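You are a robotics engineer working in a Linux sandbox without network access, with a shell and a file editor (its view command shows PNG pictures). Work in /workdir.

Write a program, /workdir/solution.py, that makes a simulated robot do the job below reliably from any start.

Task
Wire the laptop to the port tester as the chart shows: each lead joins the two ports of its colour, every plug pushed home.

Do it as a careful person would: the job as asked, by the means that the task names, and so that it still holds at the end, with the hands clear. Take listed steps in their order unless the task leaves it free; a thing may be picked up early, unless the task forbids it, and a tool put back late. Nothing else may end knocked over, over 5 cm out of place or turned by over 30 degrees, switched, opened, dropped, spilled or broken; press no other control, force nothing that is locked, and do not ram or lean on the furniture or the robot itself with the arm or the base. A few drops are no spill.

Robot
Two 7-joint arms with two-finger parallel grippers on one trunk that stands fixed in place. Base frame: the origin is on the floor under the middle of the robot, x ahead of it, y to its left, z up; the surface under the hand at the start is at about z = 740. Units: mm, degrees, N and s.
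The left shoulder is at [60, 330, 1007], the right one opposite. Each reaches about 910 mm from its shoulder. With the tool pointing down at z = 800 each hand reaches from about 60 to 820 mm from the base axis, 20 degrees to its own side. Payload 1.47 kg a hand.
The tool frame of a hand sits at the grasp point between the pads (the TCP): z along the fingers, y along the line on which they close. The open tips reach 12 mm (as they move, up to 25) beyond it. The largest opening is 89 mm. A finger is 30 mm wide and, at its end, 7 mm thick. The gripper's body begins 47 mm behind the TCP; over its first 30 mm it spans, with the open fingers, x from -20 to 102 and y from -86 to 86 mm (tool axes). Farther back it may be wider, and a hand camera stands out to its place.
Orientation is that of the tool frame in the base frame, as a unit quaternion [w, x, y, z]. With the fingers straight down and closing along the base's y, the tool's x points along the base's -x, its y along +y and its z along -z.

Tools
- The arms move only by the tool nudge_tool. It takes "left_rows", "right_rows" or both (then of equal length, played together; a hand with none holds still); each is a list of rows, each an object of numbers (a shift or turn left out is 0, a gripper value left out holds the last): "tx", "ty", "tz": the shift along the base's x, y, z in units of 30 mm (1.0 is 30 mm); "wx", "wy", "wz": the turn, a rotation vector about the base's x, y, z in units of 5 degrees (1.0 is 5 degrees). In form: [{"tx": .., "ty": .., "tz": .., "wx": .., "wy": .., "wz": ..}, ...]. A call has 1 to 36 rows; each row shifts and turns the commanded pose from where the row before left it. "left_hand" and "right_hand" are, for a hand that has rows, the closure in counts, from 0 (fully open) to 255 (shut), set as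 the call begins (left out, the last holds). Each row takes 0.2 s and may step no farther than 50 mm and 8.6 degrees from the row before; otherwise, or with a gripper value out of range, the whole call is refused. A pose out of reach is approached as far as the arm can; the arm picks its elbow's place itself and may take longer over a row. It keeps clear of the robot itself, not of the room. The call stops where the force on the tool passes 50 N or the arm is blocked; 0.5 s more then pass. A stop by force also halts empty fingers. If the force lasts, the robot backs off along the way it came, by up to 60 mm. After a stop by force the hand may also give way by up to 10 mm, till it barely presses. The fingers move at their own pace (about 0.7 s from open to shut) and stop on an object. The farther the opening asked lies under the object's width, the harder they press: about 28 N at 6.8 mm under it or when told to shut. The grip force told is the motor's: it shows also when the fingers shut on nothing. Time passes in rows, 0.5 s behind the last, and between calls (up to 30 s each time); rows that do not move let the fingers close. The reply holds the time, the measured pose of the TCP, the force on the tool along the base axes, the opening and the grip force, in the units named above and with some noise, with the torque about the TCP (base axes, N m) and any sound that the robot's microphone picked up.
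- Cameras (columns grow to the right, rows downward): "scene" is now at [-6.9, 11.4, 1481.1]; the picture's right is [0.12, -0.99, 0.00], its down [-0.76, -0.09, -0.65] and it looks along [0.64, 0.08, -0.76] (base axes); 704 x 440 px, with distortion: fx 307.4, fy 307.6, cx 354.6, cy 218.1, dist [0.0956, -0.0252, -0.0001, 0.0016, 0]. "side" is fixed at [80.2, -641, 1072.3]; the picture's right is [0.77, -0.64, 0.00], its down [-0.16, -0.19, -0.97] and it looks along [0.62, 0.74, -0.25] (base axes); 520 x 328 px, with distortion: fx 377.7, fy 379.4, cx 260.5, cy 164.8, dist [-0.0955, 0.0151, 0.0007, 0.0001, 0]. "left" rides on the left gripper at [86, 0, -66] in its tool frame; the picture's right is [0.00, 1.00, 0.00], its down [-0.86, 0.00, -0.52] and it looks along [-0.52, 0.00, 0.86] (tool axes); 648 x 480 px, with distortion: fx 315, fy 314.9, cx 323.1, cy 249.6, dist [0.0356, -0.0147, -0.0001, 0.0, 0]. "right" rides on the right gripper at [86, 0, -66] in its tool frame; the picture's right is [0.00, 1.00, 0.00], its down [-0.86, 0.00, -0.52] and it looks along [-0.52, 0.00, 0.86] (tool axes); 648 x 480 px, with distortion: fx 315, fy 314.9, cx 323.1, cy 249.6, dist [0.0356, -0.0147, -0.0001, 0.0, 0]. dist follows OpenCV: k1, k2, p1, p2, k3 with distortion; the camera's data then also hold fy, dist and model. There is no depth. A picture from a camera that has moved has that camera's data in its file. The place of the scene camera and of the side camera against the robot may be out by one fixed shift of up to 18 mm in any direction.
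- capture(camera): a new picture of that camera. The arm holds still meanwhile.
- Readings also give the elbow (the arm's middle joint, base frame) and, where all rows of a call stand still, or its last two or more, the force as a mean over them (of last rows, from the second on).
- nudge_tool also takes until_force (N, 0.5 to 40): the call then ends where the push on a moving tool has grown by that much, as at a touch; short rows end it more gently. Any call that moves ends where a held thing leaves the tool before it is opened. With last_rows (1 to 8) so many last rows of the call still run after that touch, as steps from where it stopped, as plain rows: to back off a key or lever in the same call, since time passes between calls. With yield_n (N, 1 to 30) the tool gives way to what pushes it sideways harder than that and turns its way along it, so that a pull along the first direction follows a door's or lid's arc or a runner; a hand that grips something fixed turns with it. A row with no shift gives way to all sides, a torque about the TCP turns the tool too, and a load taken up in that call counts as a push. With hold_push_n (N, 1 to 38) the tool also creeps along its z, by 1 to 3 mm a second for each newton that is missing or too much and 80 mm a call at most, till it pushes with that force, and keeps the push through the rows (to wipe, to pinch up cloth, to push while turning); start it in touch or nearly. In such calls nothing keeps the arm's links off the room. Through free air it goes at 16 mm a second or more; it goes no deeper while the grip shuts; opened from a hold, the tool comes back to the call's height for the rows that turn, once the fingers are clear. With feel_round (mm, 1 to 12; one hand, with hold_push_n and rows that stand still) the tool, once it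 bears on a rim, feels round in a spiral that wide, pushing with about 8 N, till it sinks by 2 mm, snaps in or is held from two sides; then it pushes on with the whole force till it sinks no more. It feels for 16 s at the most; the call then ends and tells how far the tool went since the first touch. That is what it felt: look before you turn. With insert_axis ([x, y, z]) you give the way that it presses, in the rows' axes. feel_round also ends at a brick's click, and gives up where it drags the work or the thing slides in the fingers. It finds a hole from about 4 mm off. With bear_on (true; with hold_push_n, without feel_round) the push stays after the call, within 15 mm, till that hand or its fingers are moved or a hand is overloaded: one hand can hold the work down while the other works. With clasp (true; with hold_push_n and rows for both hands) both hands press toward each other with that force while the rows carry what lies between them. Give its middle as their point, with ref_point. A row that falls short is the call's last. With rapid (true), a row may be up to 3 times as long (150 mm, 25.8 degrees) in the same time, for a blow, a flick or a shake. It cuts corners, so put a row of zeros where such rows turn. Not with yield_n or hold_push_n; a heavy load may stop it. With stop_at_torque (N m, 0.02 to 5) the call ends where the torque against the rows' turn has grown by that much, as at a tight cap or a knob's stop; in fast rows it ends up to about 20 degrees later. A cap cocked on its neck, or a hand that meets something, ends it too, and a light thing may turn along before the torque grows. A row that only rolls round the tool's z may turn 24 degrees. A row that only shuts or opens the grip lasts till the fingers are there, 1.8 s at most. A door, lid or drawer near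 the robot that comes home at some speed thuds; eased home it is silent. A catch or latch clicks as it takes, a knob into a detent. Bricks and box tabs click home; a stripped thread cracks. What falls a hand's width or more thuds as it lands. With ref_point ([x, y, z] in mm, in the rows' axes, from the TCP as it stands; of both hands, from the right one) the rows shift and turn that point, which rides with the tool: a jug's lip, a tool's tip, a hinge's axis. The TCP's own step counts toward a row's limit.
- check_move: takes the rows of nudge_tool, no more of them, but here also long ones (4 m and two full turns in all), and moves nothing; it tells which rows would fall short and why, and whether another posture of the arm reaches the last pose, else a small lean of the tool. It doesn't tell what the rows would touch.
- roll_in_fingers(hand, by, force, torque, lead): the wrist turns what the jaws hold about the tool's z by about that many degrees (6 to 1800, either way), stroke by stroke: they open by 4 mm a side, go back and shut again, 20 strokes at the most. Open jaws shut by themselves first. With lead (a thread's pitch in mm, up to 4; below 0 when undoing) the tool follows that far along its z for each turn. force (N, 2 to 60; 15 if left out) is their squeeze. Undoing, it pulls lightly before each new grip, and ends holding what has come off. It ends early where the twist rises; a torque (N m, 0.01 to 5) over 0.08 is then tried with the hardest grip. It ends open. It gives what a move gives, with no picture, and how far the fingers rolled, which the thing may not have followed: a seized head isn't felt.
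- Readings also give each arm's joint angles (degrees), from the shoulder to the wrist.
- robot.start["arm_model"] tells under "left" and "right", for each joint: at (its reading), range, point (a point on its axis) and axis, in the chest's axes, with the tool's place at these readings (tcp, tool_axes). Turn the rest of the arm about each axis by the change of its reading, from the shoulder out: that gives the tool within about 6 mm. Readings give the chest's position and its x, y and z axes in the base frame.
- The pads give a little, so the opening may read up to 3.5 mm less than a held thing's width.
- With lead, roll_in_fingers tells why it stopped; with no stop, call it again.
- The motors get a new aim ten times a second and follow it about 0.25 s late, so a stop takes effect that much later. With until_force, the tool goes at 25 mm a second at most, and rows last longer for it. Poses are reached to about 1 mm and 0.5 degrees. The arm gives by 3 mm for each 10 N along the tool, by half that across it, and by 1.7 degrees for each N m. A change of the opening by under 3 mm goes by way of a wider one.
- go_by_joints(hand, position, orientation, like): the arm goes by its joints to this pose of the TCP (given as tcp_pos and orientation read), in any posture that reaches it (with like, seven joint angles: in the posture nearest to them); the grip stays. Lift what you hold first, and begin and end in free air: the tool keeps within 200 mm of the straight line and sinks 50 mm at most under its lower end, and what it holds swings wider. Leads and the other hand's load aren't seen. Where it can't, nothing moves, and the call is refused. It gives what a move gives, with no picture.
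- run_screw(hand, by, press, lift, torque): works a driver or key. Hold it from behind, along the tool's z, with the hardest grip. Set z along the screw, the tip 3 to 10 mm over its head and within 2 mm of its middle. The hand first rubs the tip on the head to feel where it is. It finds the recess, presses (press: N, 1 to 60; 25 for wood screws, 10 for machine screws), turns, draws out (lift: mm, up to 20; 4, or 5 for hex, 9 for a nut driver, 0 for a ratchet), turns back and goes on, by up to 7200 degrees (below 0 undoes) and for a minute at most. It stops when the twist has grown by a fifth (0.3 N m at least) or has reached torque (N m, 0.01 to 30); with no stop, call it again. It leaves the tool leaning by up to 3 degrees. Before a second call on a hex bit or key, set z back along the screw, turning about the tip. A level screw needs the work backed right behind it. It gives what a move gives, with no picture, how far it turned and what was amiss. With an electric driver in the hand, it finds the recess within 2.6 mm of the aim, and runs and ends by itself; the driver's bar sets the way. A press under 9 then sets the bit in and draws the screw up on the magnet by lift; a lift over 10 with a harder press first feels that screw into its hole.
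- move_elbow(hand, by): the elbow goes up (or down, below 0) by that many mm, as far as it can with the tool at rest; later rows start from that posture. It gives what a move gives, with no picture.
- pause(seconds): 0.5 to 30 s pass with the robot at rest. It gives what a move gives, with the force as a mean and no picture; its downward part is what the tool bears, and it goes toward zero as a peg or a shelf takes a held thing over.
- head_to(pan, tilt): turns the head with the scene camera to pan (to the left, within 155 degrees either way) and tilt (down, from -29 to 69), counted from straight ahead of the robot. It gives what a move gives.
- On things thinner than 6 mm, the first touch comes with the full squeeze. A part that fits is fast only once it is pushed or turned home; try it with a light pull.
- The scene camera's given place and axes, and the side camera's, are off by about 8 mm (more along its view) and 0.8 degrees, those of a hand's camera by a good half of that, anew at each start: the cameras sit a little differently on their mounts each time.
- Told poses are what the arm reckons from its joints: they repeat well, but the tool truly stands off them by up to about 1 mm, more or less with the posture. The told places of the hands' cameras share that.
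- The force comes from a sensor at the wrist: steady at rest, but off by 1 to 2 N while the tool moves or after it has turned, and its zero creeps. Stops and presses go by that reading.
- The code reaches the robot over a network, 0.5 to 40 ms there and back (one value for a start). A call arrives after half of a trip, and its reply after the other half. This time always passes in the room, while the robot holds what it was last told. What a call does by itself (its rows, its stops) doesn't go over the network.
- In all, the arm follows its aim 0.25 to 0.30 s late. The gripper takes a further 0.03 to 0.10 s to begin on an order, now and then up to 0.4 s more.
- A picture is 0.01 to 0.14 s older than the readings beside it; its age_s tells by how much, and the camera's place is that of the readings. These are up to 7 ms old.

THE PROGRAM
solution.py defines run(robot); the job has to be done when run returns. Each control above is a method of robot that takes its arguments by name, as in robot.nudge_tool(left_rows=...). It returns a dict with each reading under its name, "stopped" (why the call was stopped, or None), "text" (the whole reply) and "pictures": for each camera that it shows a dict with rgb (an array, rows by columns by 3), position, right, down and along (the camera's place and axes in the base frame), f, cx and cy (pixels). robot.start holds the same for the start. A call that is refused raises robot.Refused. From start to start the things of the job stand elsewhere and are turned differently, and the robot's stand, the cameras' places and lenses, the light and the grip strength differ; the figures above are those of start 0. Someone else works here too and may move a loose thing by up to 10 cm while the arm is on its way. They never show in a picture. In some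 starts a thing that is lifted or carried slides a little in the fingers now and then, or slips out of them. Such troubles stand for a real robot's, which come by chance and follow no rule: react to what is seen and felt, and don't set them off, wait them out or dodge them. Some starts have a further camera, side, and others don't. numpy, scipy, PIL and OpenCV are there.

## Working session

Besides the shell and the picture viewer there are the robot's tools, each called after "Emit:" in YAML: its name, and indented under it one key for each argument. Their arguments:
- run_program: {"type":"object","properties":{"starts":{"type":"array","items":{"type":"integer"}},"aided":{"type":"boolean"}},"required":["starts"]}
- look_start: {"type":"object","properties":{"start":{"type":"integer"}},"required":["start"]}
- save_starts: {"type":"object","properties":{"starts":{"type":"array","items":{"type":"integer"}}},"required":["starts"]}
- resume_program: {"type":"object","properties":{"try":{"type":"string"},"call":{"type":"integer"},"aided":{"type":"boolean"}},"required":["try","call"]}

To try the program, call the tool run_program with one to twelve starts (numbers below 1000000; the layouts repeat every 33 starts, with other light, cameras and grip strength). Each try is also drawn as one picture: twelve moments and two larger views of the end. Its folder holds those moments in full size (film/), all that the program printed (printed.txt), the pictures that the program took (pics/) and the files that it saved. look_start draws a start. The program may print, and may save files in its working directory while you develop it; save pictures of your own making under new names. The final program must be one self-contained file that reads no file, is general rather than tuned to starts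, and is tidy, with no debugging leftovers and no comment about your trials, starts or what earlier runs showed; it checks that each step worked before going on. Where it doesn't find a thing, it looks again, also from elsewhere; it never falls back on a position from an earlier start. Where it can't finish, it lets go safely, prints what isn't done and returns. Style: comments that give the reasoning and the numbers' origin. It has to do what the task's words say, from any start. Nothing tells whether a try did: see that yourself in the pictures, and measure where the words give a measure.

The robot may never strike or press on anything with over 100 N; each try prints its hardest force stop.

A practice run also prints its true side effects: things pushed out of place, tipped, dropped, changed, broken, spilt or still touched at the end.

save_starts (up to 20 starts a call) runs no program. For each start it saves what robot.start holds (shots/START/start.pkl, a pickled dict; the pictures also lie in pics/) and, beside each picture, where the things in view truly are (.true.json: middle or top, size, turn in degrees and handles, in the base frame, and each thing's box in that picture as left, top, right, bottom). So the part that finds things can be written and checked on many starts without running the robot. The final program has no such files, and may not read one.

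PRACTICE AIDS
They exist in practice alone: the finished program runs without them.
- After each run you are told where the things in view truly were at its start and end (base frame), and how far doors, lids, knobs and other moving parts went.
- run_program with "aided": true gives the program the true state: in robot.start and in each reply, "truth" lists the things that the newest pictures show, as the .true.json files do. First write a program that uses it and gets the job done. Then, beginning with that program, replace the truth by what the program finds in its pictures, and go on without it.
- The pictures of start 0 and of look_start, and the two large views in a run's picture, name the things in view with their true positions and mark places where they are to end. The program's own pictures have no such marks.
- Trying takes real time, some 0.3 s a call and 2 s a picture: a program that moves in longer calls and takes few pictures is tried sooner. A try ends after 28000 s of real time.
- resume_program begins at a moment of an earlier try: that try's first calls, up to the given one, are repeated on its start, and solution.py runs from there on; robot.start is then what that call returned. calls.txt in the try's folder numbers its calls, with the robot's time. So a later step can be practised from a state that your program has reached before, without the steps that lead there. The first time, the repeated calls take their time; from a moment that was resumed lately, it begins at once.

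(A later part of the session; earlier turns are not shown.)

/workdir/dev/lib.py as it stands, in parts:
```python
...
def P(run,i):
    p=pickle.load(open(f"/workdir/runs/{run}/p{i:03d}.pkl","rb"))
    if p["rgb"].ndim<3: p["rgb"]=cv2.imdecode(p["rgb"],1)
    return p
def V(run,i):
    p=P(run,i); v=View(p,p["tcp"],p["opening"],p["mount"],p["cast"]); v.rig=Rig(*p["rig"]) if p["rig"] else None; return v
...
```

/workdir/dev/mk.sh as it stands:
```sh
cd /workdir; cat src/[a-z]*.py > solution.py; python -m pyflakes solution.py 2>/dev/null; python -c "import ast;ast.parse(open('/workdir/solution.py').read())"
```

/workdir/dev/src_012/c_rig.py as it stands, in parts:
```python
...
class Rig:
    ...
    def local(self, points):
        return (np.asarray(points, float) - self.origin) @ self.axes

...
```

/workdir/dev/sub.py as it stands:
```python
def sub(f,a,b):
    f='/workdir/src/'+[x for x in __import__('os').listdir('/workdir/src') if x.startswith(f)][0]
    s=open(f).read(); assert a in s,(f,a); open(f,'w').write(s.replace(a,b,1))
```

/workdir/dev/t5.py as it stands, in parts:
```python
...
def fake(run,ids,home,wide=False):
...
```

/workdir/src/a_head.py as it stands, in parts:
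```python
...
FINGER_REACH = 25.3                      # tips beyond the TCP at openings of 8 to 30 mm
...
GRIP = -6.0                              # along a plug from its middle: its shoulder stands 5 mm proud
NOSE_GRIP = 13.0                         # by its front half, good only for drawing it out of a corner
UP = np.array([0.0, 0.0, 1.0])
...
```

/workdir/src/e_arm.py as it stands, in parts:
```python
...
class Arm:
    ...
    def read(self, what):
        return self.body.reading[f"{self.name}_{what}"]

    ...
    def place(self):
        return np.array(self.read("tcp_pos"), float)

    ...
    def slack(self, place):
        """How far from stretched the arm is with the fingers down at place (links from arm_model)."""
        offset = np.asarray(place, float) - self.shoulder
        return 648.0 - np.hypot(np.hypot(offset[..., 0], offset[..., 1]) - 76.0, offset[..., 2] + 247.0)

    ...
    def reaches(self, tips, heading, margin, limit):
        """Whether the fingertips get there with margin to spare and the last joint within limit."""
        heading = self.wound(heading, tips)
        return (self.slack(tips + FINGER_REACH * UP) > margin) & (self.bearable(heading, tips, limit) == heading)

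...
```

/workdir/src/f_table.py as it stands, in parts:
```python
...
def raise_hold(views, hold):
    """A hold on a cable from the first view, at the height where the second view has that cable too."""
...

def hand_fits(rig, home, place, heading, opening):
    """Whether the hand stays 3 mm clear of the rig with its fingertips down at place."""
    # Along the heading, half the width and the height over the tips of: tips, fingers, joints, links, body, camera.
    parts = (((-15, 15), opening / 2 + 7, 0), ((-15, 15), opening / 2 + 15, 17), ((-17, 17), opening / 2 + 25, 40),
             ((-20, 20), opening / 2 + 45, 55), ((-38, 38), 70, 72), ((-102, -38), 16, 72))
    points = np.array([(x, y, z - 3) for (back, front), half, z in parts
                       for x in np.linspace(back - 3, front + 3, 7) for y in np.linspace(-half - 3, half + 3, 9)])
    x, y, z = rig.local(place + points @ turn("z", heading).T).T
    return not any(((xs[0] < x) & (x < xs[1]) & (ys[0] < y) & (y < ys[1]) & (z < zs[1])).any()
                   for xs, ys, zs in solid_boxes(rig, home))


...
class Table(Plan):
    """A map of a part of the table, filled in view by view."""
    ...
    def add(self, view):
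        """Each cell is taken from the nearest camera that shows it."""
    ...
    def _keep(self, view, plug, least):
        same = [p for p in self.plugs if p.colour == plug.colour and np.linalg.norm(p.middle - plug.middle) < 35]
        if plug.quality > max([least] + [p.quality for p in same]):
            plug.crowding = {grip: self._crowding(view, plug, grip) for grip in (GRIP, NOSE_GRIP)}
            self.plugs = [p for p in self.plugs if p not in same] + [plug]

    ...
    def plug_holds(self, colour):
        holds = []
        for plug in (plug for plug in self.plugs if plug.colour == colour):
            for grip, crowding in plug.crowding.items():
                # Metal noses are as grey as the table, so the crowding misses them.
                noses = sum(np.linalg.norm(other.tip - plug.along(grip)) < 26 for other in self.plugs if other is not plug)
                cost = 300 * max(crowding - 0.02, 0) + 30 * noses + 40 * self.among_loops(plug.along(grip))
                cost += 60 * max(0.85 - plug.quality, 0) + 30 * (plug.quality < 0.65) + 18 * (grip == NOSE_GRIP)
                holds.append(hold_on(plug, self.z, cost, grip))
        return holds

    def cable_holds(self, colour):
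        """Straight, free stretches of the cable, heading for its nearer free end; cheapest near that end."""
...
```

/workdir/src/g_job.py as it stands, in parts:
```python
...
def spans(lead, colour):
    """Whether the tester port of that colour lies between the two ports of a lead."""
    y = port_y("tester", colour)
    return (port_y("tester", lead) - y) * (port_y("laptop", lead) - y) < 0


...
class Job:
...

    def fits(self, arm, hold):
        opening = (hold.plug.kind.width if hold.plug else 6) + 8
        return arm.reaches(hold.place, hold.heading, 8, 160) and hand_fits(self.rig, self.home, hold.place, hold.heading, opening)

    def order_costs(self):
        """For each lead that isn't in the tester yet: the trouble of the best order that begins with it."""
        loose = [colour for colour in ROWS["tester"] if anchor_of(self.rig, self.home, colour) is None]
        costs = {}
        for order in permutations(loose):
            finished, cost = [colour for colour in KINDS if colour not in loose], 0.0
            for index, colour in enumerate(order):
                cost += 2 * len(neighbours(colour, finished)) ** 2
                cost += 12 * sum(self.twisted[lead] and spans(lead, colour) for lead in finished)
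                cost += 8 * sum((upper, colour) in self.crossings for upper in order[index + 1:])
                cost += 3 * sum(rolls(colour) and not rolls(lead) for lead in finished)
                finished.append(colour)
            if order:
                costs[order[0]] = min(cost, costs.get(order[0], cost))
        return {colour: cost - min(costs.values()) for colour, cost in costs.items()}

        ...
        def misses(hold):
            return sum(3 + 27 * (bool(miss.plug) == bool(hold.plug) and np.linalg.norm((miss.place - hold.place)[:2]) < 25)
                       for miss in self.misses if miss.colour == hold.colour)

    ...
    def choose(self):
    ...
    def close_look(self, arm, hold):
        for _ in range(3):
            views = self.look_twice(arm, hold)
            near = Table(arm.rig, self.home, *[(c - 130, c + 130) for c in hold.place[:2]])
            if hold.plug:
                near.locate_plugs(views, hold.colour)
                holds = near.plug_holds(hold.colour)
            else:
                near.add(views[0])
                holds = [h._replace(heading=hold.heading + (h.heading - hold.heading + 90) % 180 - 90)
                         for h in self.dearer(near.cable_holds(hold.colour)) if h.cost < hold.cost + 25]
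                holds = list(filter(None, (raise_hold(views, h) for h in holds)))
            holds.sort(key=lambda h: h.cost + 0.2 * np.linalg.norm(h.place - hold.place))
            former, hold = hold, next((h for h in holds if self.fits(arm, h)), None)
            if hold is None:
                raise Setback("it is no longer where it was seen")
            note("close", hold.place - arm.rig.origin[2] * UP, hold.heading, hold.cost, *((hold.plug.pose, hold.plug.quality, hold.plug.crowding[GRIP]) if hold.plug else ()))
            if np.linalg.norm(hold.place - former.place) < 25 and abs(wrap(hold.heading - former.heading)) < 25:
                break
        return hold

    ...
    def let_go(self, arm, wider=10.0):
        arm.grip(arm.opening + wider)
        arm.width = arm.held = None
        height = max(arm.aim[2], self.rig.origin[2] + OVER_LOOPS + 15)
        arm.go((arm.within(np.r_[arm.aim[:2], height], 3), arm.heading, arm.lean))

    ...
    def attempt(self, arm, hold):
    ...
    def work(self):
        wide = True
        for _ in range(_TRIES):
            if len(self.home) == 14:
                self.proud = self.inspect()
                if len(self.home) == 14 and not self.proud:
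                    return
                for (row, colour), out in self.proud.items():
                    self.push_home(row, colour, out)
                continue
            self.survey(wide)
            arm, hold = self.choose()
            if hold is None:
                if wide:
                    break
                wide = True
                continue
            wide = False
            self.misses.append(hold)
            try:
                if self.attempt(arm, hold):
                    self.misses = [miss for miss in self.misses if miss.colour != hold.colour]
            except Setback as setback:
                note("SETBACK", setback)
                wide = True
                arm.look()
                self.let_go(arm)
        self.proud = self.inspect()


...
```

```bash
cd /workdir && python dev/br.py -a '017_start34'; grep -n -E "^# (survey|options|JOB|close|SETBACK|cover)" runs/017_start34/log.txt | sed -n '1,4p;48,62p' | cut -c1-600; python dev/mont.py view/a.png 2 1 2>&1 | tail -1; cat dev/mont.py
```

```text
== 017_start34

cover 
p18 c43 l blue L z0.0 r-0/2 q0.95 t-0.6 w15.3 lay16 h(0.8,-3) in-0 in13 s-0.1
p23 c67 r blue T z0.0 r-1/-1 q0.97 t0.1 w14.7 h(0.4,-3) in3 s0.1
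p28 c87 r yellow L z0.0 r-1/0 q0.98 t0.1 w11.7 SETDOWN
p32 c103 l yellow L z0.0 r-1/0 q0.98 t-0.4 w11.7 lay42 h(1.4,1)MOVED in5 s-1.1
p37 c126 r yellow T z0.0 r-20/0 q0.91 z0.0 r-22/0 q0.97 t-0.09 w11.7 h(0.2,0) in4 s-0.2
p44 c150 r purple T z0.7 r-1/-0 q0.99 t-1.23 w20.1 lay14 h(-0.2,-2) in2 in10 s-0.6
p49 c174 r purple L z0.5 r1/-1 q0.98 t-0.72 w20.1 h(-0.6,-4) in0 in10 s-1.3
p54 c195 l white T z0.0 r-1/-1 q1.00 t-0.5 w15.9 lay9 h(0.6,-1) in3 s-0.0
p59 c218 r white L z0.0 r1/2 q0.91 t-0.3 w15.9 h(0.0,-2) in-0 in10 s-1.2
p64 c240 r red T z0.1 r-1/-1 q0.87 t-0.29 w15.9 lay40 h(0.6,-0) in3 s0.2
p69 c263 r red L z0.0 r1/-1 q0.95 t-0.3 w15.9 h(0.0,-4) in3 s-0.1
p74 c283 r orange T z1.2 r-1/-0 q0.99 t-1.27 w12.9 lay16 h(0.8,3) in2 in8 s-0.8
p79 c307 r orange L z0.1 r-1/-2 q0.91 t-0.15 w13.2 h(0.8,-0) in2 in9 s-1.6
cover yellow purple: 46 blue purple: 2 purple yellow: 26 blue white: 46 red white: 5 purple blue: 55 white blue: 19 orange red: 85 red orange: 96
p88 c334 l green L CABLE GONE
cover yellow purple: 42 blue purple: 2 purple yellow: 23 blue white: 111 red white: 5 purple blue: 55 white blue: 21 orange red: 89 red orange: 91
p95 c348 l green L CABLE GONE
cover yellow purple: 49 blue purple: 2 purple yellow: 29 blue white: 123 red white: 1 purple blue: 54 white blue: 24 orange red: 93 red orange: 89
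p102 c362 l green L CABLE GONE
cover yellow purple: 46 blue purple: 2 purple yellow: 25 blue white: 118 red white: 1 purple blue: 51 white blue: 21 orange red: 89 red orange: 89
p109 c376 l green L CABLE GONE
cover yellow purple: 44 blue purple: 2 purple yellow: 31 blue white: 113 red white: 6 purple blue: 47 white blue: 18 orange red: 78 red orange: 87
p116 c391 l green L CABLE GONE
cover yellow purple: 43 blue purple: 2 purple yellow: 27 blue white: 46 red white: 7 purple blue: 55 white blue: 21 orange red: 74 red orange: 83
p123 c405 l green L CABLE GONE
cover yellow purple: 41 blue purple: 2 purple yellow: 23 blue white: 47 red white: 6 purple blue: 52 white blue: 23 orange red: 78 red orange: 81
p130 c419 l green L CABLE GONE
cover yellow purple: 48 blue purple: 2 purple yellow: 24 blue white: 116 red white: 6 purple blue: 57 white blue: 21 orange red: 87 red orange: 90
p137 c433 l green L CABLE GONE
cover yellow purple: 39 blue purple: 2 purple yellow: 25 blue white: 47 purple blue: 50 white blue: 21 orange red: 78 red orange: 82
p144 c447 l green L CABLE GONE
cover yellow purple: 47 white purple: 2 blue purple: 2 purple yellow: 28 blue white: 122 purple blue: 49 white blue: 19 orange red: 92 red orange: 87
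p151 c462 l green L CABLE GONE
53:# survey purple(456,173,h176 q1.00 c0.00) purple(759,148,h-5 q1.00 c0.03) white(529,264,h183 q1.00 c0.00) white(830,277,h3 q1.00 c0.00) blue(912,320,h1 q0.98 c0.00) green(887,170,h16 q1.00 c0.00) yellow(566,-366,h186 q1.00 c0.00) red(820,-466,h4 q1.00 c0.00) red(519,-486,h182 q0.97 c0.00) orange(746,-331,h356 q1.00 c0.00) blue(609,322,h180 q0.98 c0.00) green(596,86,h196 q1.00 c0.00) orange(444,-312,h178 q1.00 c0.00)
54:# cover {}
55:# options purple/l/p 88.3 purple/r/p 86.6 yellow/r/p 85.4 white/l/p 103.4 blue/l/p 85.3 green/l/c 122.2 red/r/p 105.3 orange/r/p 108.2 {'purple': 6.0, 'yellow': 0.0, 'white': 11.0, 'blue': 3.0, 'green': 0.0, 'red': 24.0, 'orange': 27.0}
56:# JOB left blue laptop plug
402:# options orange/r/p 89.1 {'green': 0.0, 'orange': 7.0}
403:# JOB right orange tester plug
409:# close [ 450.43 -313.02    1.17] 176.64 0 [ 444.36 -312.66  744.75  176.64   -1.14   -0.15] 0.99 0.0
436:# survey green(596,87,h196 q1.00 c0.00) orange(514,-455,h297 q0.99 c0.00) orange(533,-232,h37 q0.46 c0.02)
437:# options orange/r/p 1.7 {'green': 0.0}
438:# JOB right orange laptop plug
444:# close [ 511.07 -449.51    0.05] 296.02 0 [ 513.74 -454.97  743.62  296.02   -1.19   -2.48] 0.91 0.0
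467:# survey green(596,87,h196 q1.00 c0.00)
468:# options {'green': 0.0}
477:# survey green(887,170,h16 q1.00 c0.00) green(595,86,h196 q1.00 c0.00)
478:# cover {('yellow', 'purple'): 46, ('blue', 'purple'): 2, ('purple', 'yellow'): 26, ('blue', 'white'): 46, ('red', 'white'): 5, ('purple', 'blue'): 55, ('white', 'blue'): 19, ('orange', 'red'): 85, ('red', 'orange'): 96}
479:# options green/l/c 126.3 {'green': 0.0}
480:# JOB left green laptop CABLE
486:# SETBACK it is no longer where it was seen
498:# survey green(887,170,h16 q0.98 c0.00) green(596,87,h196 q1.00 c0.00)
IndexError: list index out of range
import sys,pickle,cv2,numpy as np
# usage: mont.py out cols scale [crop=x0,y0,x1,y1] files...
out,cols,sc=sys.argv[1],int(sys.argv[2]),float(sys.argv[3]); fs=sys.argv[4:]; crop=None
if fs[0].startswith('crop='): crop=list(map(int,fs[0][5:].split(','))); fs=fs[1:]
ims=[]
for f in fs:
    im=cv2.imdecode(pickle.load(open(f,'rb'))['rgb'],1)[:,:,::-1] if f.endswith('pkl') else cv2.imread(f)
    if crop: im=im[crop[1]:crop[3],crop[0]:crop[2]]
    im=cv2.resize(np.ascontiguousarray(im),None,fx=sc,fy=sc,interpolation=cv2.INTER_CUBIC if sc>1 else cv2.INTER_AREA)
    cv2.putText(im,f.split('/')[-1][:-4],(4,16),0,.5,(0,255,255),1)
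    ims.append(im)
H=max(i.shape[0] for i in ims);W=max(i.shape[1] for i in ims)
o=np.zeros((H*((len(ims)+cols-1)//cols),W*cols,3),np.uint8)
for k,i in enumerate(ims): o[k//cols*H:k//cols*H+i.shape[0],k%cols*W:k%cols*W+i.shape[1]]=i
cv2.imwrite('/workdir/view/'+out+'.png',o)
```

```bash
cd /workdir && R=runs/017_start34; python dev/mont.py a 2 1 $R/p015.pkl $R/p085.pkl $R/p089.pkl $R/p090.pkl; grep -n "calib" $R/log.txt; sed -n 479,487p $R/log.txt | cut -c1-300
```

```text
24:# calib [0, 10, 10, 5, 5, 6] 0.1 [  -3.58   -3.66    0.27    0.38    0.36    0.45  610.43 -111.66  741.2    -0.14]
42:# calib [6, 4, 5, 10, 12, 1] 0.11 [   7.47    2.12    5.15    0.32    0.02    0.02  610.12 -110.46  739.7     0.01]
# options green/l/c 126.3 {'green': 0.0}
# JOB left green laptop CABLE
    >c337 t675 r1153 r [ 400. -560. 1020.] h-160 e [-0.3  0.1 -0.8] [-0.1 -0.1 -0.1] F [0.5, 0.0, 0.8] w 0.0 [-15 -14 -18 122  -4  71 -50] 
    >c338 t677 r1155 l [661.   81.6 875.5] h183 e [-0.1 -1.   0.2] [ 0.1 -0.2  0.2] F [0.1, -0.1, 0.4] w 24.9 [19 41  5 74 -4 65 27] 
  pic p089 left
    >c340 t678 r1158 l [656.8 171.5 875.5] h183 e [-0.4 -1.   0.3] [ 0.1 -0.2  0.2] F [0.0, -0.1, 0.2] w 24.9 [12 33  4 86 -3 60 19] 
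  pic p090 left
# SETBACK it is no longer where it was seen
  pic p091 left
```

View /workdir/view/a.png

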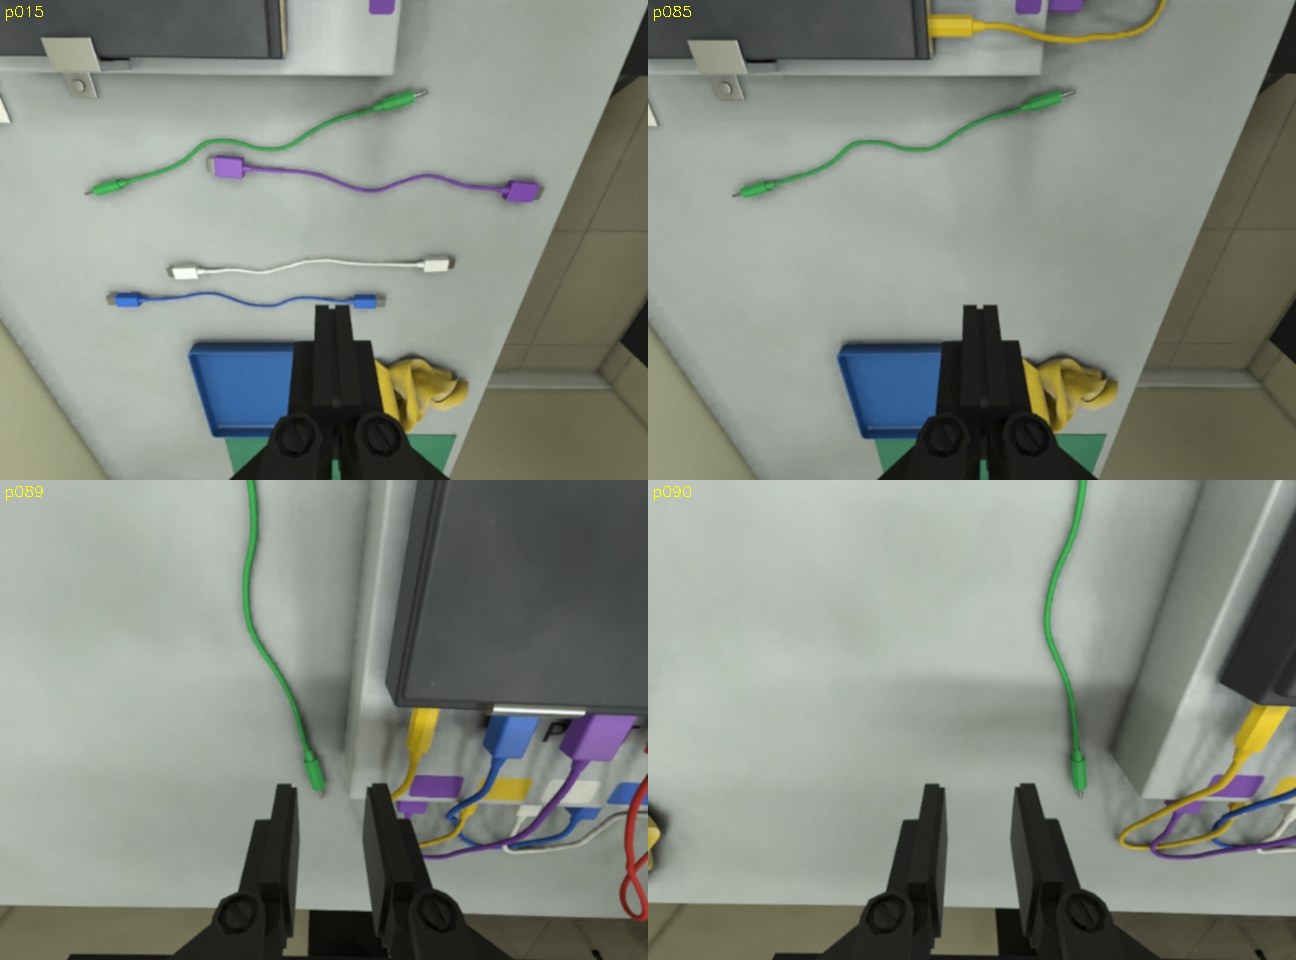

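```bash
cd /workdir && cat > dev/j1.py <<'E'
__name__='x'; exec(open('/workdir/dev/t5.py').read())
run='017_start34'
home=P(run,88)['state']['home']
j=fake(run,(85,86,87,88),home,True)
arm,hold=j.choose(); print(hold, j.rig.local(hold.place), arm.slack(hold.place+FINGER_REACH*UP))
for h in j.table.cable_holds('green')[::2]:
    print(j.rig.local(h.place), round(h.heading), round(h.cost), round(arm.slack(h.place+FINGER_REACH*UP)), arm.reaches(h.place,h.heading,8,160), hand_fits(j.rig,j.home,h.place,h.heading,14))
views=[V(run,89),V(run,90)]
near = Table(arm.rig, j.home, *[(c - 130, c + 130) for c in hold.place[:2]]); near.add(views[0])
print('near')
for h in near.cable_holds('green')[::2]:
    r=raise_hold(views,h)
    print(j.rig.local(h.place), round(h.heading), round(h.cost), round(arm.slack(h.place+FINGER_REACH*UP)), hand_fits(j.rig,j.home,h.place,h.heading,14), r and r.place)
for h in j.table.plug_holds('green'): print(j.rig.local(h.place),h.heading,h.cost)
E
python dev/j1.py
```

```text
['green(886,170,h16 q1.00 c0.00)', 'green(596,86,h196 q1.00 c0.00)']
  # cover {('yellow', 'purple'): 45, ('blue', 'purple'): 3, ('purple', 'yellow'): 24, ('blue', 'white'): 41, ('red', 'white'): 7, ('purple', 'blue'): 52, ('white', 'blue'): 17, ('orange', 'red'): 83, ('red', 'orange'): 87}
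  # options green/l/c 126.2 {'green': 0.0}
Hold(colour='green', place=array([712.63, 128.99, 741.2 ]), heading=np.float64(-176.35517025177634), plug=None, cost=np.float64(31.86823640108705)) [101.62 240.9    0.  ] 41.08440210713229
[ 36.99 213.07   0.  ] -162 25 93 True False
[230.79 269.34   0.  ] 17 25 -77 False True
[ 39.69 213.99   0.  ] -161 25 91 True False
[233.56 270.17   0.  ] 17 25 -79 False True
[ 42.29 214.91   0.  ] -160 26 89 True False
[236.29 270.98   0.  ] 16 26 -82 False True
[ 45.34 216.1    0.  ] -159 26 86 True False
[ 26.72 209.99   0.  ] -165 26 102 True False
[ 47.94 217.14   0.  ] -158 26 84 True False
[216.33 264.65   0.  ] 19 26 -64 False True
[ 50.53 218.25   0.  ] -156 26 82 True False
[213.62 263.65   0.  ] 20 27 -61 False True
[ 53.13 219.4    0.  ] -155 27 80 True False
[210.45 262.41   0.  ] 21 27 -58 False True
[ 55.95 220.75   0.  ] -154 27 78 True False
[207.87 261.39   0.  ] 22 27 -56 False True
[ 59.26 222.5    0.  ] -152 27 76 True False
[ 11.8  205.93   0.  ] -165 28 114 True False
[ 61.57 223.73   0.  ] -151 28 74 True False
[ 64.75 225.5    0.  ] -150 28 71 True False
[199.76 257.62   0.  ] 27 28 -49 False True
[  4.29 203.89   0.  ] -164 28 120 True False
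[ 69.3  228.12   0.  ] -149 29 68 True False
[ 72.18 229.85   0.  ] -149 29 66 True False
[ 74.43 231.18   0.  ] -149 29 64 True False
[ 77.56 232.95   0.  ] -150 29 62 True False
[ 79.61 234.07   0.  ] -151 30 60 True False
[ 82.67 235.65   0.  ] -153 30 58 True False
[ 85.22 236.78   0.  ] -156 30 56 True False
[ 87.82 237.78   0.  ] -159 30 53 True False
[ 90.43 238.74   0.  ] -162 31 51 True False
[ 93.1  239.47   0.  ] -166 31 49 True False
[ 95.83 240.05   0.  ] -170 31 46 True False
[ 98.71 240.56   0.  ] -173 32 44 True False
[101.62 240.9    0.  ] -176 32 41 True True
[161.22 236.18   0.  ] 12 32 -17 False False
[158.36 235.62   0.  ] 8 32 -15 False False
[155.35 235.16   0.  ] 5 33 -12 False False
[152.18 234.93   0.  ] 2 33 -9 False False
[148.87 234.88   0.  ] -1 33 -6 False False
[145.83 235.     0.  ] -4 34 -3 False False
[142.66 235.3    0.  ] -6 34 0 False False
[139.87 235.66   0.  ] -8 34 3 False False
[136.94 236.12   0.  ] -11 34 6 False False
[129.23 237.67   0.  ] 165 35 14 True False
near
[145.14 235.79   0.  ] -5 25 -2 False [756.13 123.78 741.2 ]
[139.12 236.62   0.  ] -11 26 4 False [750.12 124.62 741.2 ]
[137.2  236.93   0.  ] -12 26 6 False [748.19 124.93 741.2 ]
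[130.78 238.3    0.  ] -14 27 12 False [741.78 126.32 741.2 ]
[128.94 238.66   0.  ] -15 27 14 False [739.94 126.69 741.2 ]
[122.9  240.05   0.  ] -13 27 20 False [733.91 128.09 741.2 ]
[121.28 240.34   0.  ] -12 28 22 False [732.28 128.38 741.2 ]
[115.32 241.35   0.  ] -8 28 28 False [726.33 129.41 741.2 ]
[109.15 241.83   0.  ] -2 29 34 True [720.16 129.9  741.2 ]
[103.18 241.69   0.  ] 4 29 40 True [714.19 129.78 741.2 ]
[ 97.6  240.97   0.  ] 10 30 45 False [708.61 129.07 741.2 ]
[ 91.87 239.6    0.  ] 17 30 50 False [702.88 127.71 741.2 ]
[ 89.16 238.7    0.  ] 20 31 52 False [700.16 126.82 741.2 ]
[ 86.6  237.76   0.  ] 23 31 54 False [697.6  125.88 741.2 ]
[ 83.63 236.34   0.  ] 26 31 57 False [694.62 124.48 741.2 ]
[ 81.49 235.39   0.  ] 28 31 59 False [692.49 123.53 741.2 ]
[ 78.7 233.9   0. ] 30 32 61 False [689.69 122.04 741.2 ]
[ 76.93 232.96   0.  ] 30 32 62 False [687.92 121.11 741.2 ]
[ 74.19 231.36   0.  ] 31 32 64 False [685.17 119.52 741.2 ]
[ 71.65 229.85   0.  ] 32 33 66 False [682.63 118.01 741.2 ]
[ 69.43 228.51   0.  ] 31 33 68 False [680.4  116.68 741.2 ]
[ 67.59 227.45   0.  ] 31 33 69 False [678.56 115.62 741.2 ]
[ 64.41 225.57   0.  ] 30 33 72 False [675.38 113.75 741.2 ]
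[ 62.52 224.55   0.  ] 29 34 73 False [673.49 112.74 741.2 ]
[ 59.26 222.77   0.  ] 28 34 76 False [670.22 110.96 741.2 ]
[ 56.68 221.46   0.  ] 26 34 78 False [667.64 109.66 741.2 ]
[ 54.08 220.21   0.  ] 25 35 80 False [665.04 108.42 741.2 ]
[ 48.29 217.66   0.  ] -158 35 84 False [659.24 105.88 741.2 ]
[269.34 280.21   0.  ] 15.828869938208555 0
[287.6  285.44   0.  ] 15.828869938208555 18
[ -9.56 199.67   0.  ] 195.89771618511594 0
[-27.82 194.42   0.  ] 195.89771618511594 18
```

```bash
cd /workdir && R=runs/017_start46; python dev/br.py -a 017_start46 | cut -c1-150; n=$(ls $R/p*.pkl | tail -3); python dev/mont.py a 3 1 crop=110,120,540,400 $n; ls $R | grep -v pkl
```

```text
== 017_start46

cover orange yellow: 9 white blue: 13 yellow red: 55 orange red: 35 yellow orange: 65 red orange: 4
p18 c43 r green L z0.0 r-1/0 q0.98 t-0.1 w10.8 lay11 h(1.0,1) in7 s-0.1
p23 c66 r green T z0.0 r-1/-0 q1.00 t-0.1 w10.8 h(2.0,1)MOVED in8 s-1.6
p28 c88 r orange T z1.1 r1/0 q0.97 t-1.25 w13.2 lay10 h(0.6,1) in1 in7 s-0.1
p33 c112 r orange L z1.8 r0/1 q0.98 t-0.85 w13.2 h(0.0,1) in-1 in8 s-1.1
p38 c133 r yellow L z0.1 r-1/0 q0.97 t1.75 w12.0 SETDOWN
p42 c149 l yellow L z0.0 r-1/-0 q0.95 t0.1 w12.0 lay4 h(2.4,5)MOVED in6 s-2.6
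p47 c172 r yellow T CABLE t-0.0 w3.6 SETDOWN
p53 c192 r yellow T z0.0 r-1/-0 q0.98 t-0.0 w12.0 h(1.4,3)MOVED in3 s-2.9
p58 c212 l purple T z0.0 r-1/0 q0.94 t-0.0 w20.0 lay34 h(0.0,-1) in4 s-0.9
p63 c235 r purple L z0.9 r-1/1 q0.98 t-1.39 w20.0 h(-0.2,-0) in0 in10 s-1.3
p68 c256 l white T z0.0 r1/-0 q0.99 t-0.0 w15.9 lay8 h(0.8,-1) in2 in9 s-0.0
p73 c280 r white L z0.0 r-2/1 q0.91 t-0.2 w15.9 h(1.6,0)MOVED in5 s-1.5
p78 c301 l blue L z0.0 r-1/1 q0.96 t0.1 w14.8 lay4 h(0.4,2) in2 in15 s-1.7
p83 c325 r blue T z0.9 r-0/-0 q0.96 t-1.04 w15.2 h(-0.4,-4) in5 s-0.1
p88 c348 r red T z0.0 r1/1 q0.96 t-0.2 w15.9 lay16 h(0.6,-1) in-4 in7 s1.3
p93 c373 r red L z0.0 r2/-0 q0.95 t-0.2 w15.9 h(0.0,-5) in4 s-0.5
calls.txt
film
film.png
log.txt
pics
printed.txt
solution.py
```

View /workdir/view/a.png

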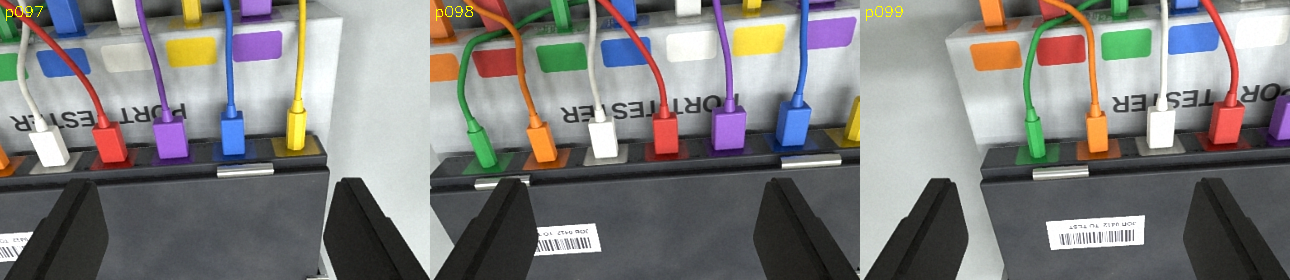

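```bash
cd /workdir && R=runs/017_start46; python dev/mont.py a 2 2.5 crop=110,10,370,170 $R/p098.pkl $R/p099.pkl; awk '/JOB right red tester/,/JOB right red laptop/' $R/log.txt | cut -c1-330 | tail -22
```

```text
    >c362 t743 r1267 r [ 555.3 -195.8  862. ] h0 e [-0.2  0.5 -0.2] [0.3 0.1 0. ] F [2.1, 1.4, 0.4] w 15.9 [  -2   16   18  116   -6   49 -161] 
    >c363 t745 r1273 r [ 559.1 -195.8  787.2] h0 e [-0.3  0.8 -0. ] [-0.2 -0.1  0.1] F [1.8, 2.0, 1.0] w 15.9 [  -1   25   16  117  -11   40 -158] 
  pic p091 right
# inhand 0.6 -0.69 0.91 [  5.4    0.   -21.14   0.     0.69   0.  ]
    >c365 t746 r1278 r [ 578.1 -195.7  787.2] h0 e [-0.5  0.4  0.1] [-0.1  0.   0.1] F [1.1, 2.1, 0.8] w 15.9 [   1   28   14  112  -10   42 -159] 
    >c366 t748 r1282 r [ 597.  -195.5  787.2] h0 e [-19.2   1.5  -1.4] [-0.1  0.2  0.3] F [-2.4, 0.8, -0.1] w 15.9 [   1   28   14  112  -10   42 -159] stopped in row 5 (right hand): touch
# contact tester red short 13.31 tip 9.0 off [-13.32   1.6   -1.41]
    >c367 t749 r1285 r [ 581.1 -195.7  787.2] h1 e [-2.5  0.2 -0.6] [ 0.3  0.3 -0.2] F [-6.1, 0.9, -0.2] w 15.9 [   1   28   15  112   -9   42 -160] 
    >c368 t761 r1328 r [ 580.5 -195.6  787.1] h1 e [ 8.8  0.2 -0.2] [ 1.4  2.  -1.9] F [-1.7, -0.4, -0.5] w 15.9 [  -1   31   16  107   -8   46 -160] stopped in row 3 (right hand): it sank and bears again, or is held from two sides; the commanded pose is now the measured one
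# contact tester red short 1.82 tip 9.0 off [-1.82  0.2  -0.31]
    >c369 t763 r1335 r [ 609.3 -195.3  786.9] h-1 e [-19.5   0.    0.1] [-0.2  0.2  0.1] F [-1.8, 0.2, -0.7] w 15.9 [   0   31   16  107   -8   46 -159] heard: snap | stopped in row 7 (right hand): touch
# pushed tester red short 1.32 True off [-1.32  0.3  -0.21]
    >c370 t764 r1338 r [ 589.3 -195.3  787. ] h-1 e [0.5 0.  0. ] [-0.   0.  -0.1] F [-0.9, 0.2, -0.6] w 15.9 [   0   31   16  107   -8   46 -159] 
    >c371 t765 r1342 r [ 589.4 -195.3  787. ] h-1 e [-0.1 -0.4 -0.2] [-0.   0.  -0.1] F [-0.9, -0.8, -0.2] w 23.2 [  -1   31   16  107   -9   46 -159] 
    >c372 t767 r1345 r [ 589.4 -195.4  890.1] h-1 e [0.1 0.4 0.1] [ 0.3 -0.5 -0. ] F [-0.1, 0.1, -0.1] w 22.8 [  -2   22   18  102   -6   60 -160] 
    >c373 t772 r1351 l [ 579.2  118.4 1000.1] h180 e [ 0.8  0.5 -0.1] [ 0.3 -0.2 -0.2] F [0.2, 0.0, -0.4] w 0.0 [ -2  19  29  90 -10  74  28] 
    >c373 t772 r1351 r [ 581.7 -341.6 1000.1] h-180 e [ 0.4 -1.3 -0.2] [ 0.   0.  -0.2] F [-3.0, -1.5, -0.6] w 0.0 [  2   9  -4 101   1  70  -2] 
  pic p092 left
  pic p093 right
# survey red(527,-231,h-12 q0.61 c0.00) red(494,-412,h291 q0.99 c0.00)
# options red/l/c 41.8 red/r/p 1.7 {}
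# JOB right red laptop plug
```

View /workdir/view/a.png

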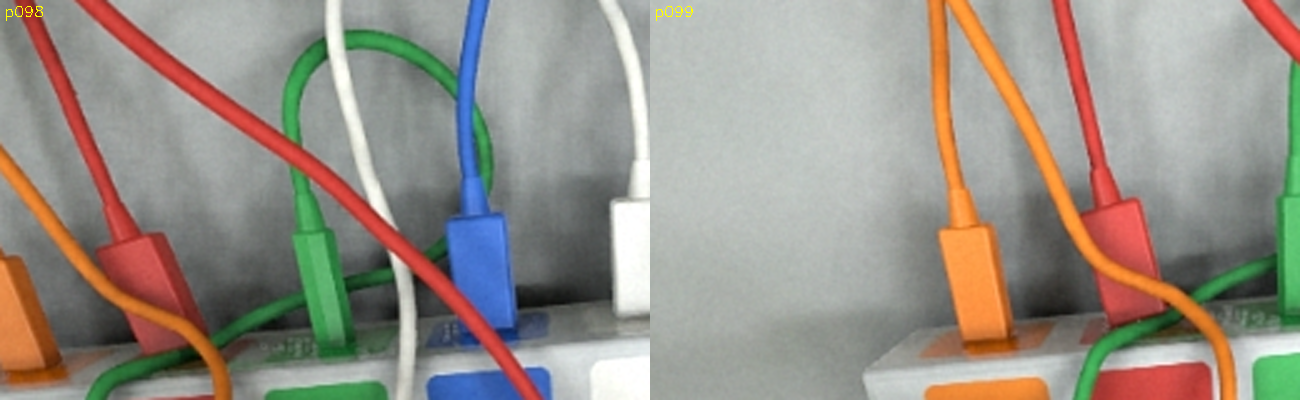

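```bash
cd /workdir && R=runs/017_start46; python dev/mont.py a 4 1 crop=160,20,490,300 $R/p028.pkl $R/p038.pkl $R/p058.pkl $R/p068.pkl $R/p078.pkl $R/p083.pkl $R/p088.pkl $R/p093.pkl
```

```text
(no output)
```

View /workdir/view/a.png

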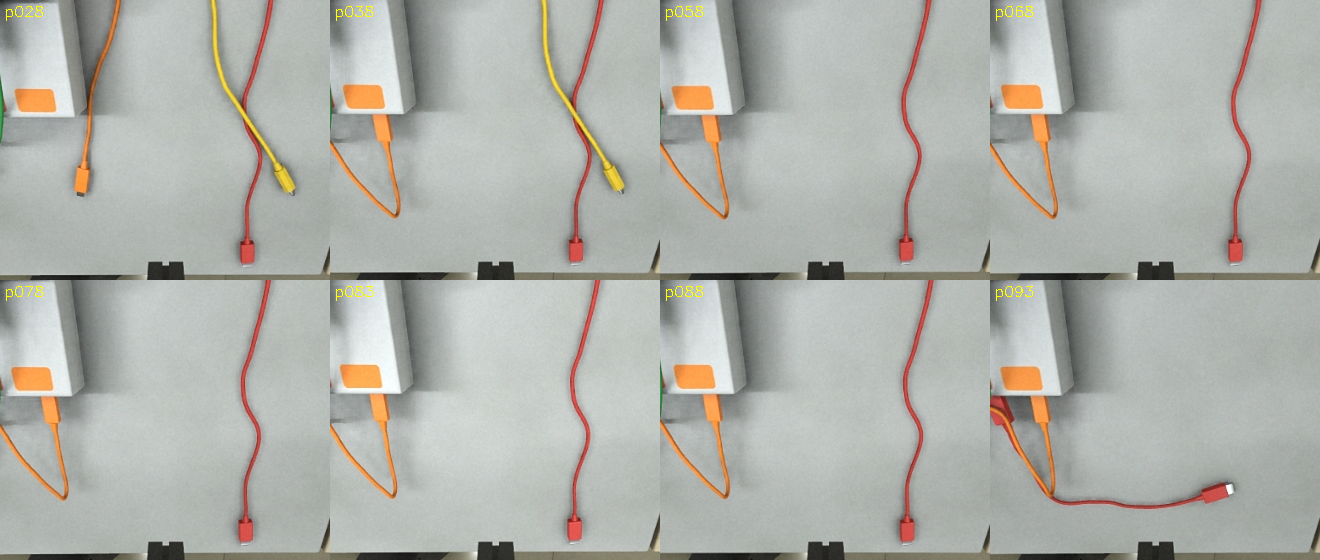

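```bash
cd /workdir && R=runs/017_start46; python dev/mont.py a 4 1.4 crop=0,10,230,270 $R/p028.pkl $R/p038.pkl $R/p083.pkl $R/p088.pkl;  python dev/mont.py b 2 1 $R/p026.pkl $R/p091.pkl
```

```text
(no output)
```

View /workdir/view/a.png

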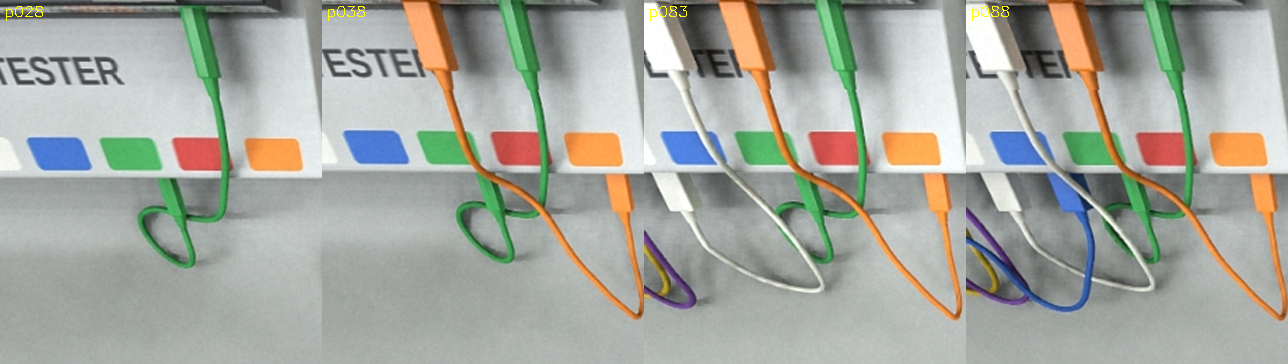

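View /workdir/view/b.png

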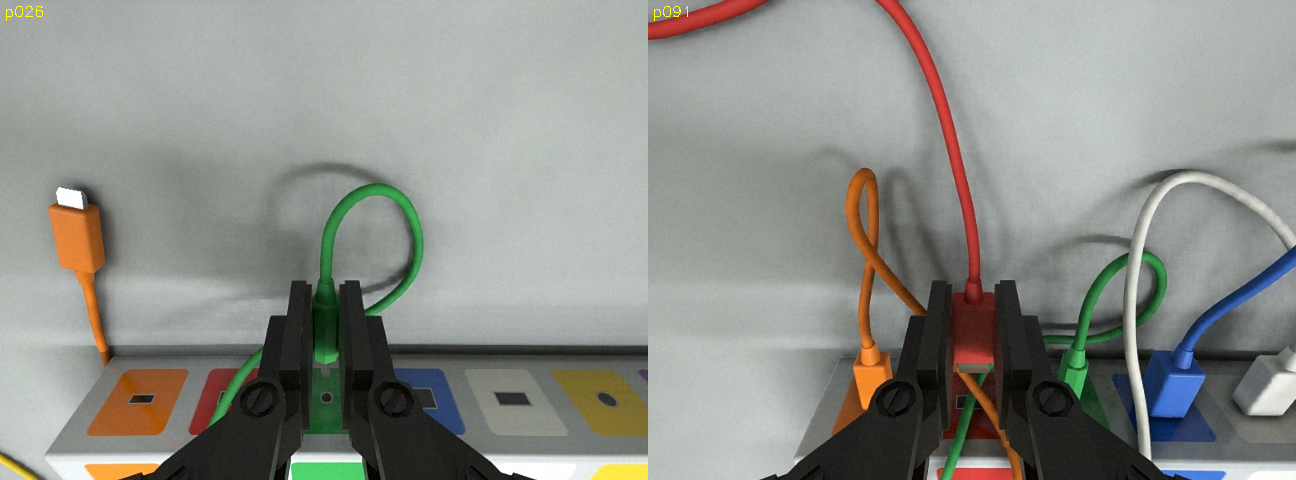

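```bash
cd /workdir && for r in 013_start2 016_start16 016_start21 016_start3 016_start32 016_start4 017_start44 017_start54 017_start65; do python dev/br.py -a $r | grep -E "^==|(green|red|orange|blue) T.* s-?[0-9]" | sed -E 's/ z[0-9].* h\(/ h(/; s/ c[0-9]+//' | tr '\n' ';'; echo; done; cat dev/ly.py | head -20
```

```text
== 013_start2;p24 r green T h(0.8,-1) in7 s-0.8;p36 r blue T h(0.2,-3) in8 s-0.5;p66 r red T h(0.8,-1) in4 s-0.4;p78 r orange T h(0.8,-0) in3 s-1.1;
== 016_start16;p24 r blue T h(0.2,-1) in2 in14 s-1.1;p74 r red T h(0.0,-1) in3 s-0.2;p86 r orange T h(0.2,2) in2 in9 s-1.7;p108 r green T h(1.6,1)MOVED in8 s-1.9;
== 016_start21;p24 r green T h(0.8,-0) in7 s-0.9;p36 r blue T h(0.6,2) in6 JAM 17 -22.45 s-3.8;p54 r red T h(0.6,-1) in3 s-0.0;p66 r orange T h(1.2,3) in1 in8 s-1.2;
== 016_start3;p24 r blue T h(0.0,-2) in8 s-0.4;p55 r red T h(0.0,-4) in3 s-0.3;p83 r orange T h(0.4,2) in3 s-0.5;p106 r green T h(0.8,1) in8 s-0.8;
== 016_start32;p24 r blue T h(-0.4,-4) in2 in14 s-1.4;p46 r red T h(0.6,-2) in3 s0.5;p59 r orange T h(0.6,0) in2 in8 s-1.2;
== 016_start4;p32 r green T h(1.0,1) in7 s-0.5;p76 r blue T h(-0.2,-5) in7 s0.1;p95 r red T h(0.4,-4) in3 s0.2;p107 r orange T h(0.4,2) in2 in8 s-1.2;
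== 017_start44;p39 r blue T h(0.2,-6) in2 in14 s-1.4;p54 r red T h(-0.2,-3) in4 s-0.6;p64 r orange T h(0.0,-2) in2 in9 s-1.9;p97 r green T h(1.2,1) in8 s-1.3;
== 017_start54;p23 r green T h(0.6,-2) in7 s-0.9;p33 r blue T h(0.0,-7) in1 in14 s-0.8;p58 r red T h(0.4,-5) in3 s0.0;p68 r orange T h(-0.2,-5) in-0 in9 s-1.7;
== 017_start65;p23 r blue T h(0.0,-6) in2 in14 s-1.0;p42 r red T h(0.6,1) in3 s0.7;p52 r orange T h(0.0,-0) in1 in7 s-0.4;p97 r green T h(1.0,2) in6 s-0.1;
exec(open('/workdir/dev/lib.py').read())
import re
rows=[]
for run in sorted(sum([glob.glob('/workdir/runs/'+a) for a in sys.argv[1:]],[])):
    L=open(run+'/log.txt').read().split('\n'); run=run.split('/')[-1]; lay=None; rig=None
    for l in L:
        w=l.split()
        if l.startswith('  pic'): pic=int(w[1][1:])
        if l.startswith('# JOB'):
            col=w[3]; arm=w[2][0]; rig=rig or Rig(*P(run,pic)['rig'])
        if l.startswith('# lay '): lay=list(map(float,re.findall(r'-?[\d.]+',l)))
        if l.startswith('# set down') or l.startswith('# SETB'): lay=None
        if l.startswith('# survey') and lay:
            m=re.search(col+r'\((-?\d+),(-?\d+),h(-?\d+)',l); port=rig.port('tester',col)
            s='%-6s %s %3s:%-3d head%4.0f run%4.0f plan(%4.0f,%4.0f)'%(col,arm,run[9:],pic,lay[4],lay[5],lay[1]-port[0],lay[2]-port[1])
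            if m:
                x,y,h=map(float,m.groups()); t=np.array([x,y,0])+23*toward(h)-port; s+=' got(%4.0f,%4.0f) h%.0f'%(t[0],t[1],h)
            rows.append((arm,lay[5],s)); lay=None
for r in sorted(rows): print(r[2])
```

```bash
cd /workdir && cp -r src dev/src_017 && cat > /tmp/e.py <<'E'
exec(open('/workdir/dev/sub.py').read())
sub('a','''NOSE_GRIP = 13.0                         # by its front half, good only for drawing it out of a corner''',
 '''NOSE_GRIPS = (13.0, 19.0)                # by its front, good only for drawing it out of a corner''')
sub('f','for grip in (GRIP, NOSE_GRIP)}','for grip in (GRIP, *NOSE_GRIPS)}')
sub('f','18 * (grip == NOSE_GRIP)','(grip - GRIP)')
sub('f','''def hand_fits(rig, home, place, heading, opening):
    """Whether the hand stays 3 mm clear of the rig with its fingertips down at place."""''','''def hand_fits(rig, home, place, heading, opening, gap=3.0):
    """Whether the hand stays clear of the rig by gap with its fingertips down at place."""''')
sub('f','''    points = np.array([(x, y, z - 3) for (back, front), half, z in parts
                       for x in np.linspace(back - 3, front + 3, 7) for y in np.linspace(-half - 3, half + 3, 9)])''',
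'''    points = np.array([(x, y, z - gap) for (back, front), half, z in parts
                       for x in np.linspace(back - gap, front + gap, 7) for y in np.linspace(-half - gap, half + gap, 9)])''')
sub('g','''    def fits(self, arm, hold):
        opening = (hold.plug.kind.width if hold.plug else 6) + 8
        return arm.reaches(hold.place, hold.heading, 8, 160) and hand_fits(self.rig, self.home, hold.place, hold.heading, opening)''',
'''    def fits(self, arm, hold, gap=3.0):
        opening = (hold.plug.kind.width if hold.plug else 6) + 8
        return (arm.reaches(hold.place, hold.heading, 2 + 2 * gap, 166 - 2 * gap)
                and hand_fits(arm.rig, self.home, hold.place, hold.heading, opening, gap))''')
sub('g','next((h for h in holds if self.fits(arm, h)), None)','next((h for gap in (3.0, 1.5) for h in holds if self.fits(arm, h, gap)), None)')
sub('g','cost += 12 * sum(self.twisted[lead] and spans(lead, colour) for lead in finished)','cost += 14 * sum(self.twisted[lead] and spans(lead, colour) for lead in finished) ** 2')
sub('g','''            wide = False
            self.misses.append(hold)
            try:
                if self.attempt(arm, hold):
                    self.misses = [miss for miss in self.misses if miss.colour != hold.colour]
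''','''            wide = done = False
            try:
                done = self.attempt(arm, hold)
''')
sub('g','''                self.let_go(arm)
        self.proud''','''                self.let_go(arm)
            self.misses = [miss for miss in self.misses + [hold] if not (done and miss.colour == hold.colour)]
        self.proud''')
E
python /tmp/e.py && sh dev/mk.sh; python -c "
for l in (1,5,15,18,19,20,22,23,25,26,27,28): print(l+99,end=',')"
```

```text
100,104,114,117,118,119,121,122,124,125,126,127,
```

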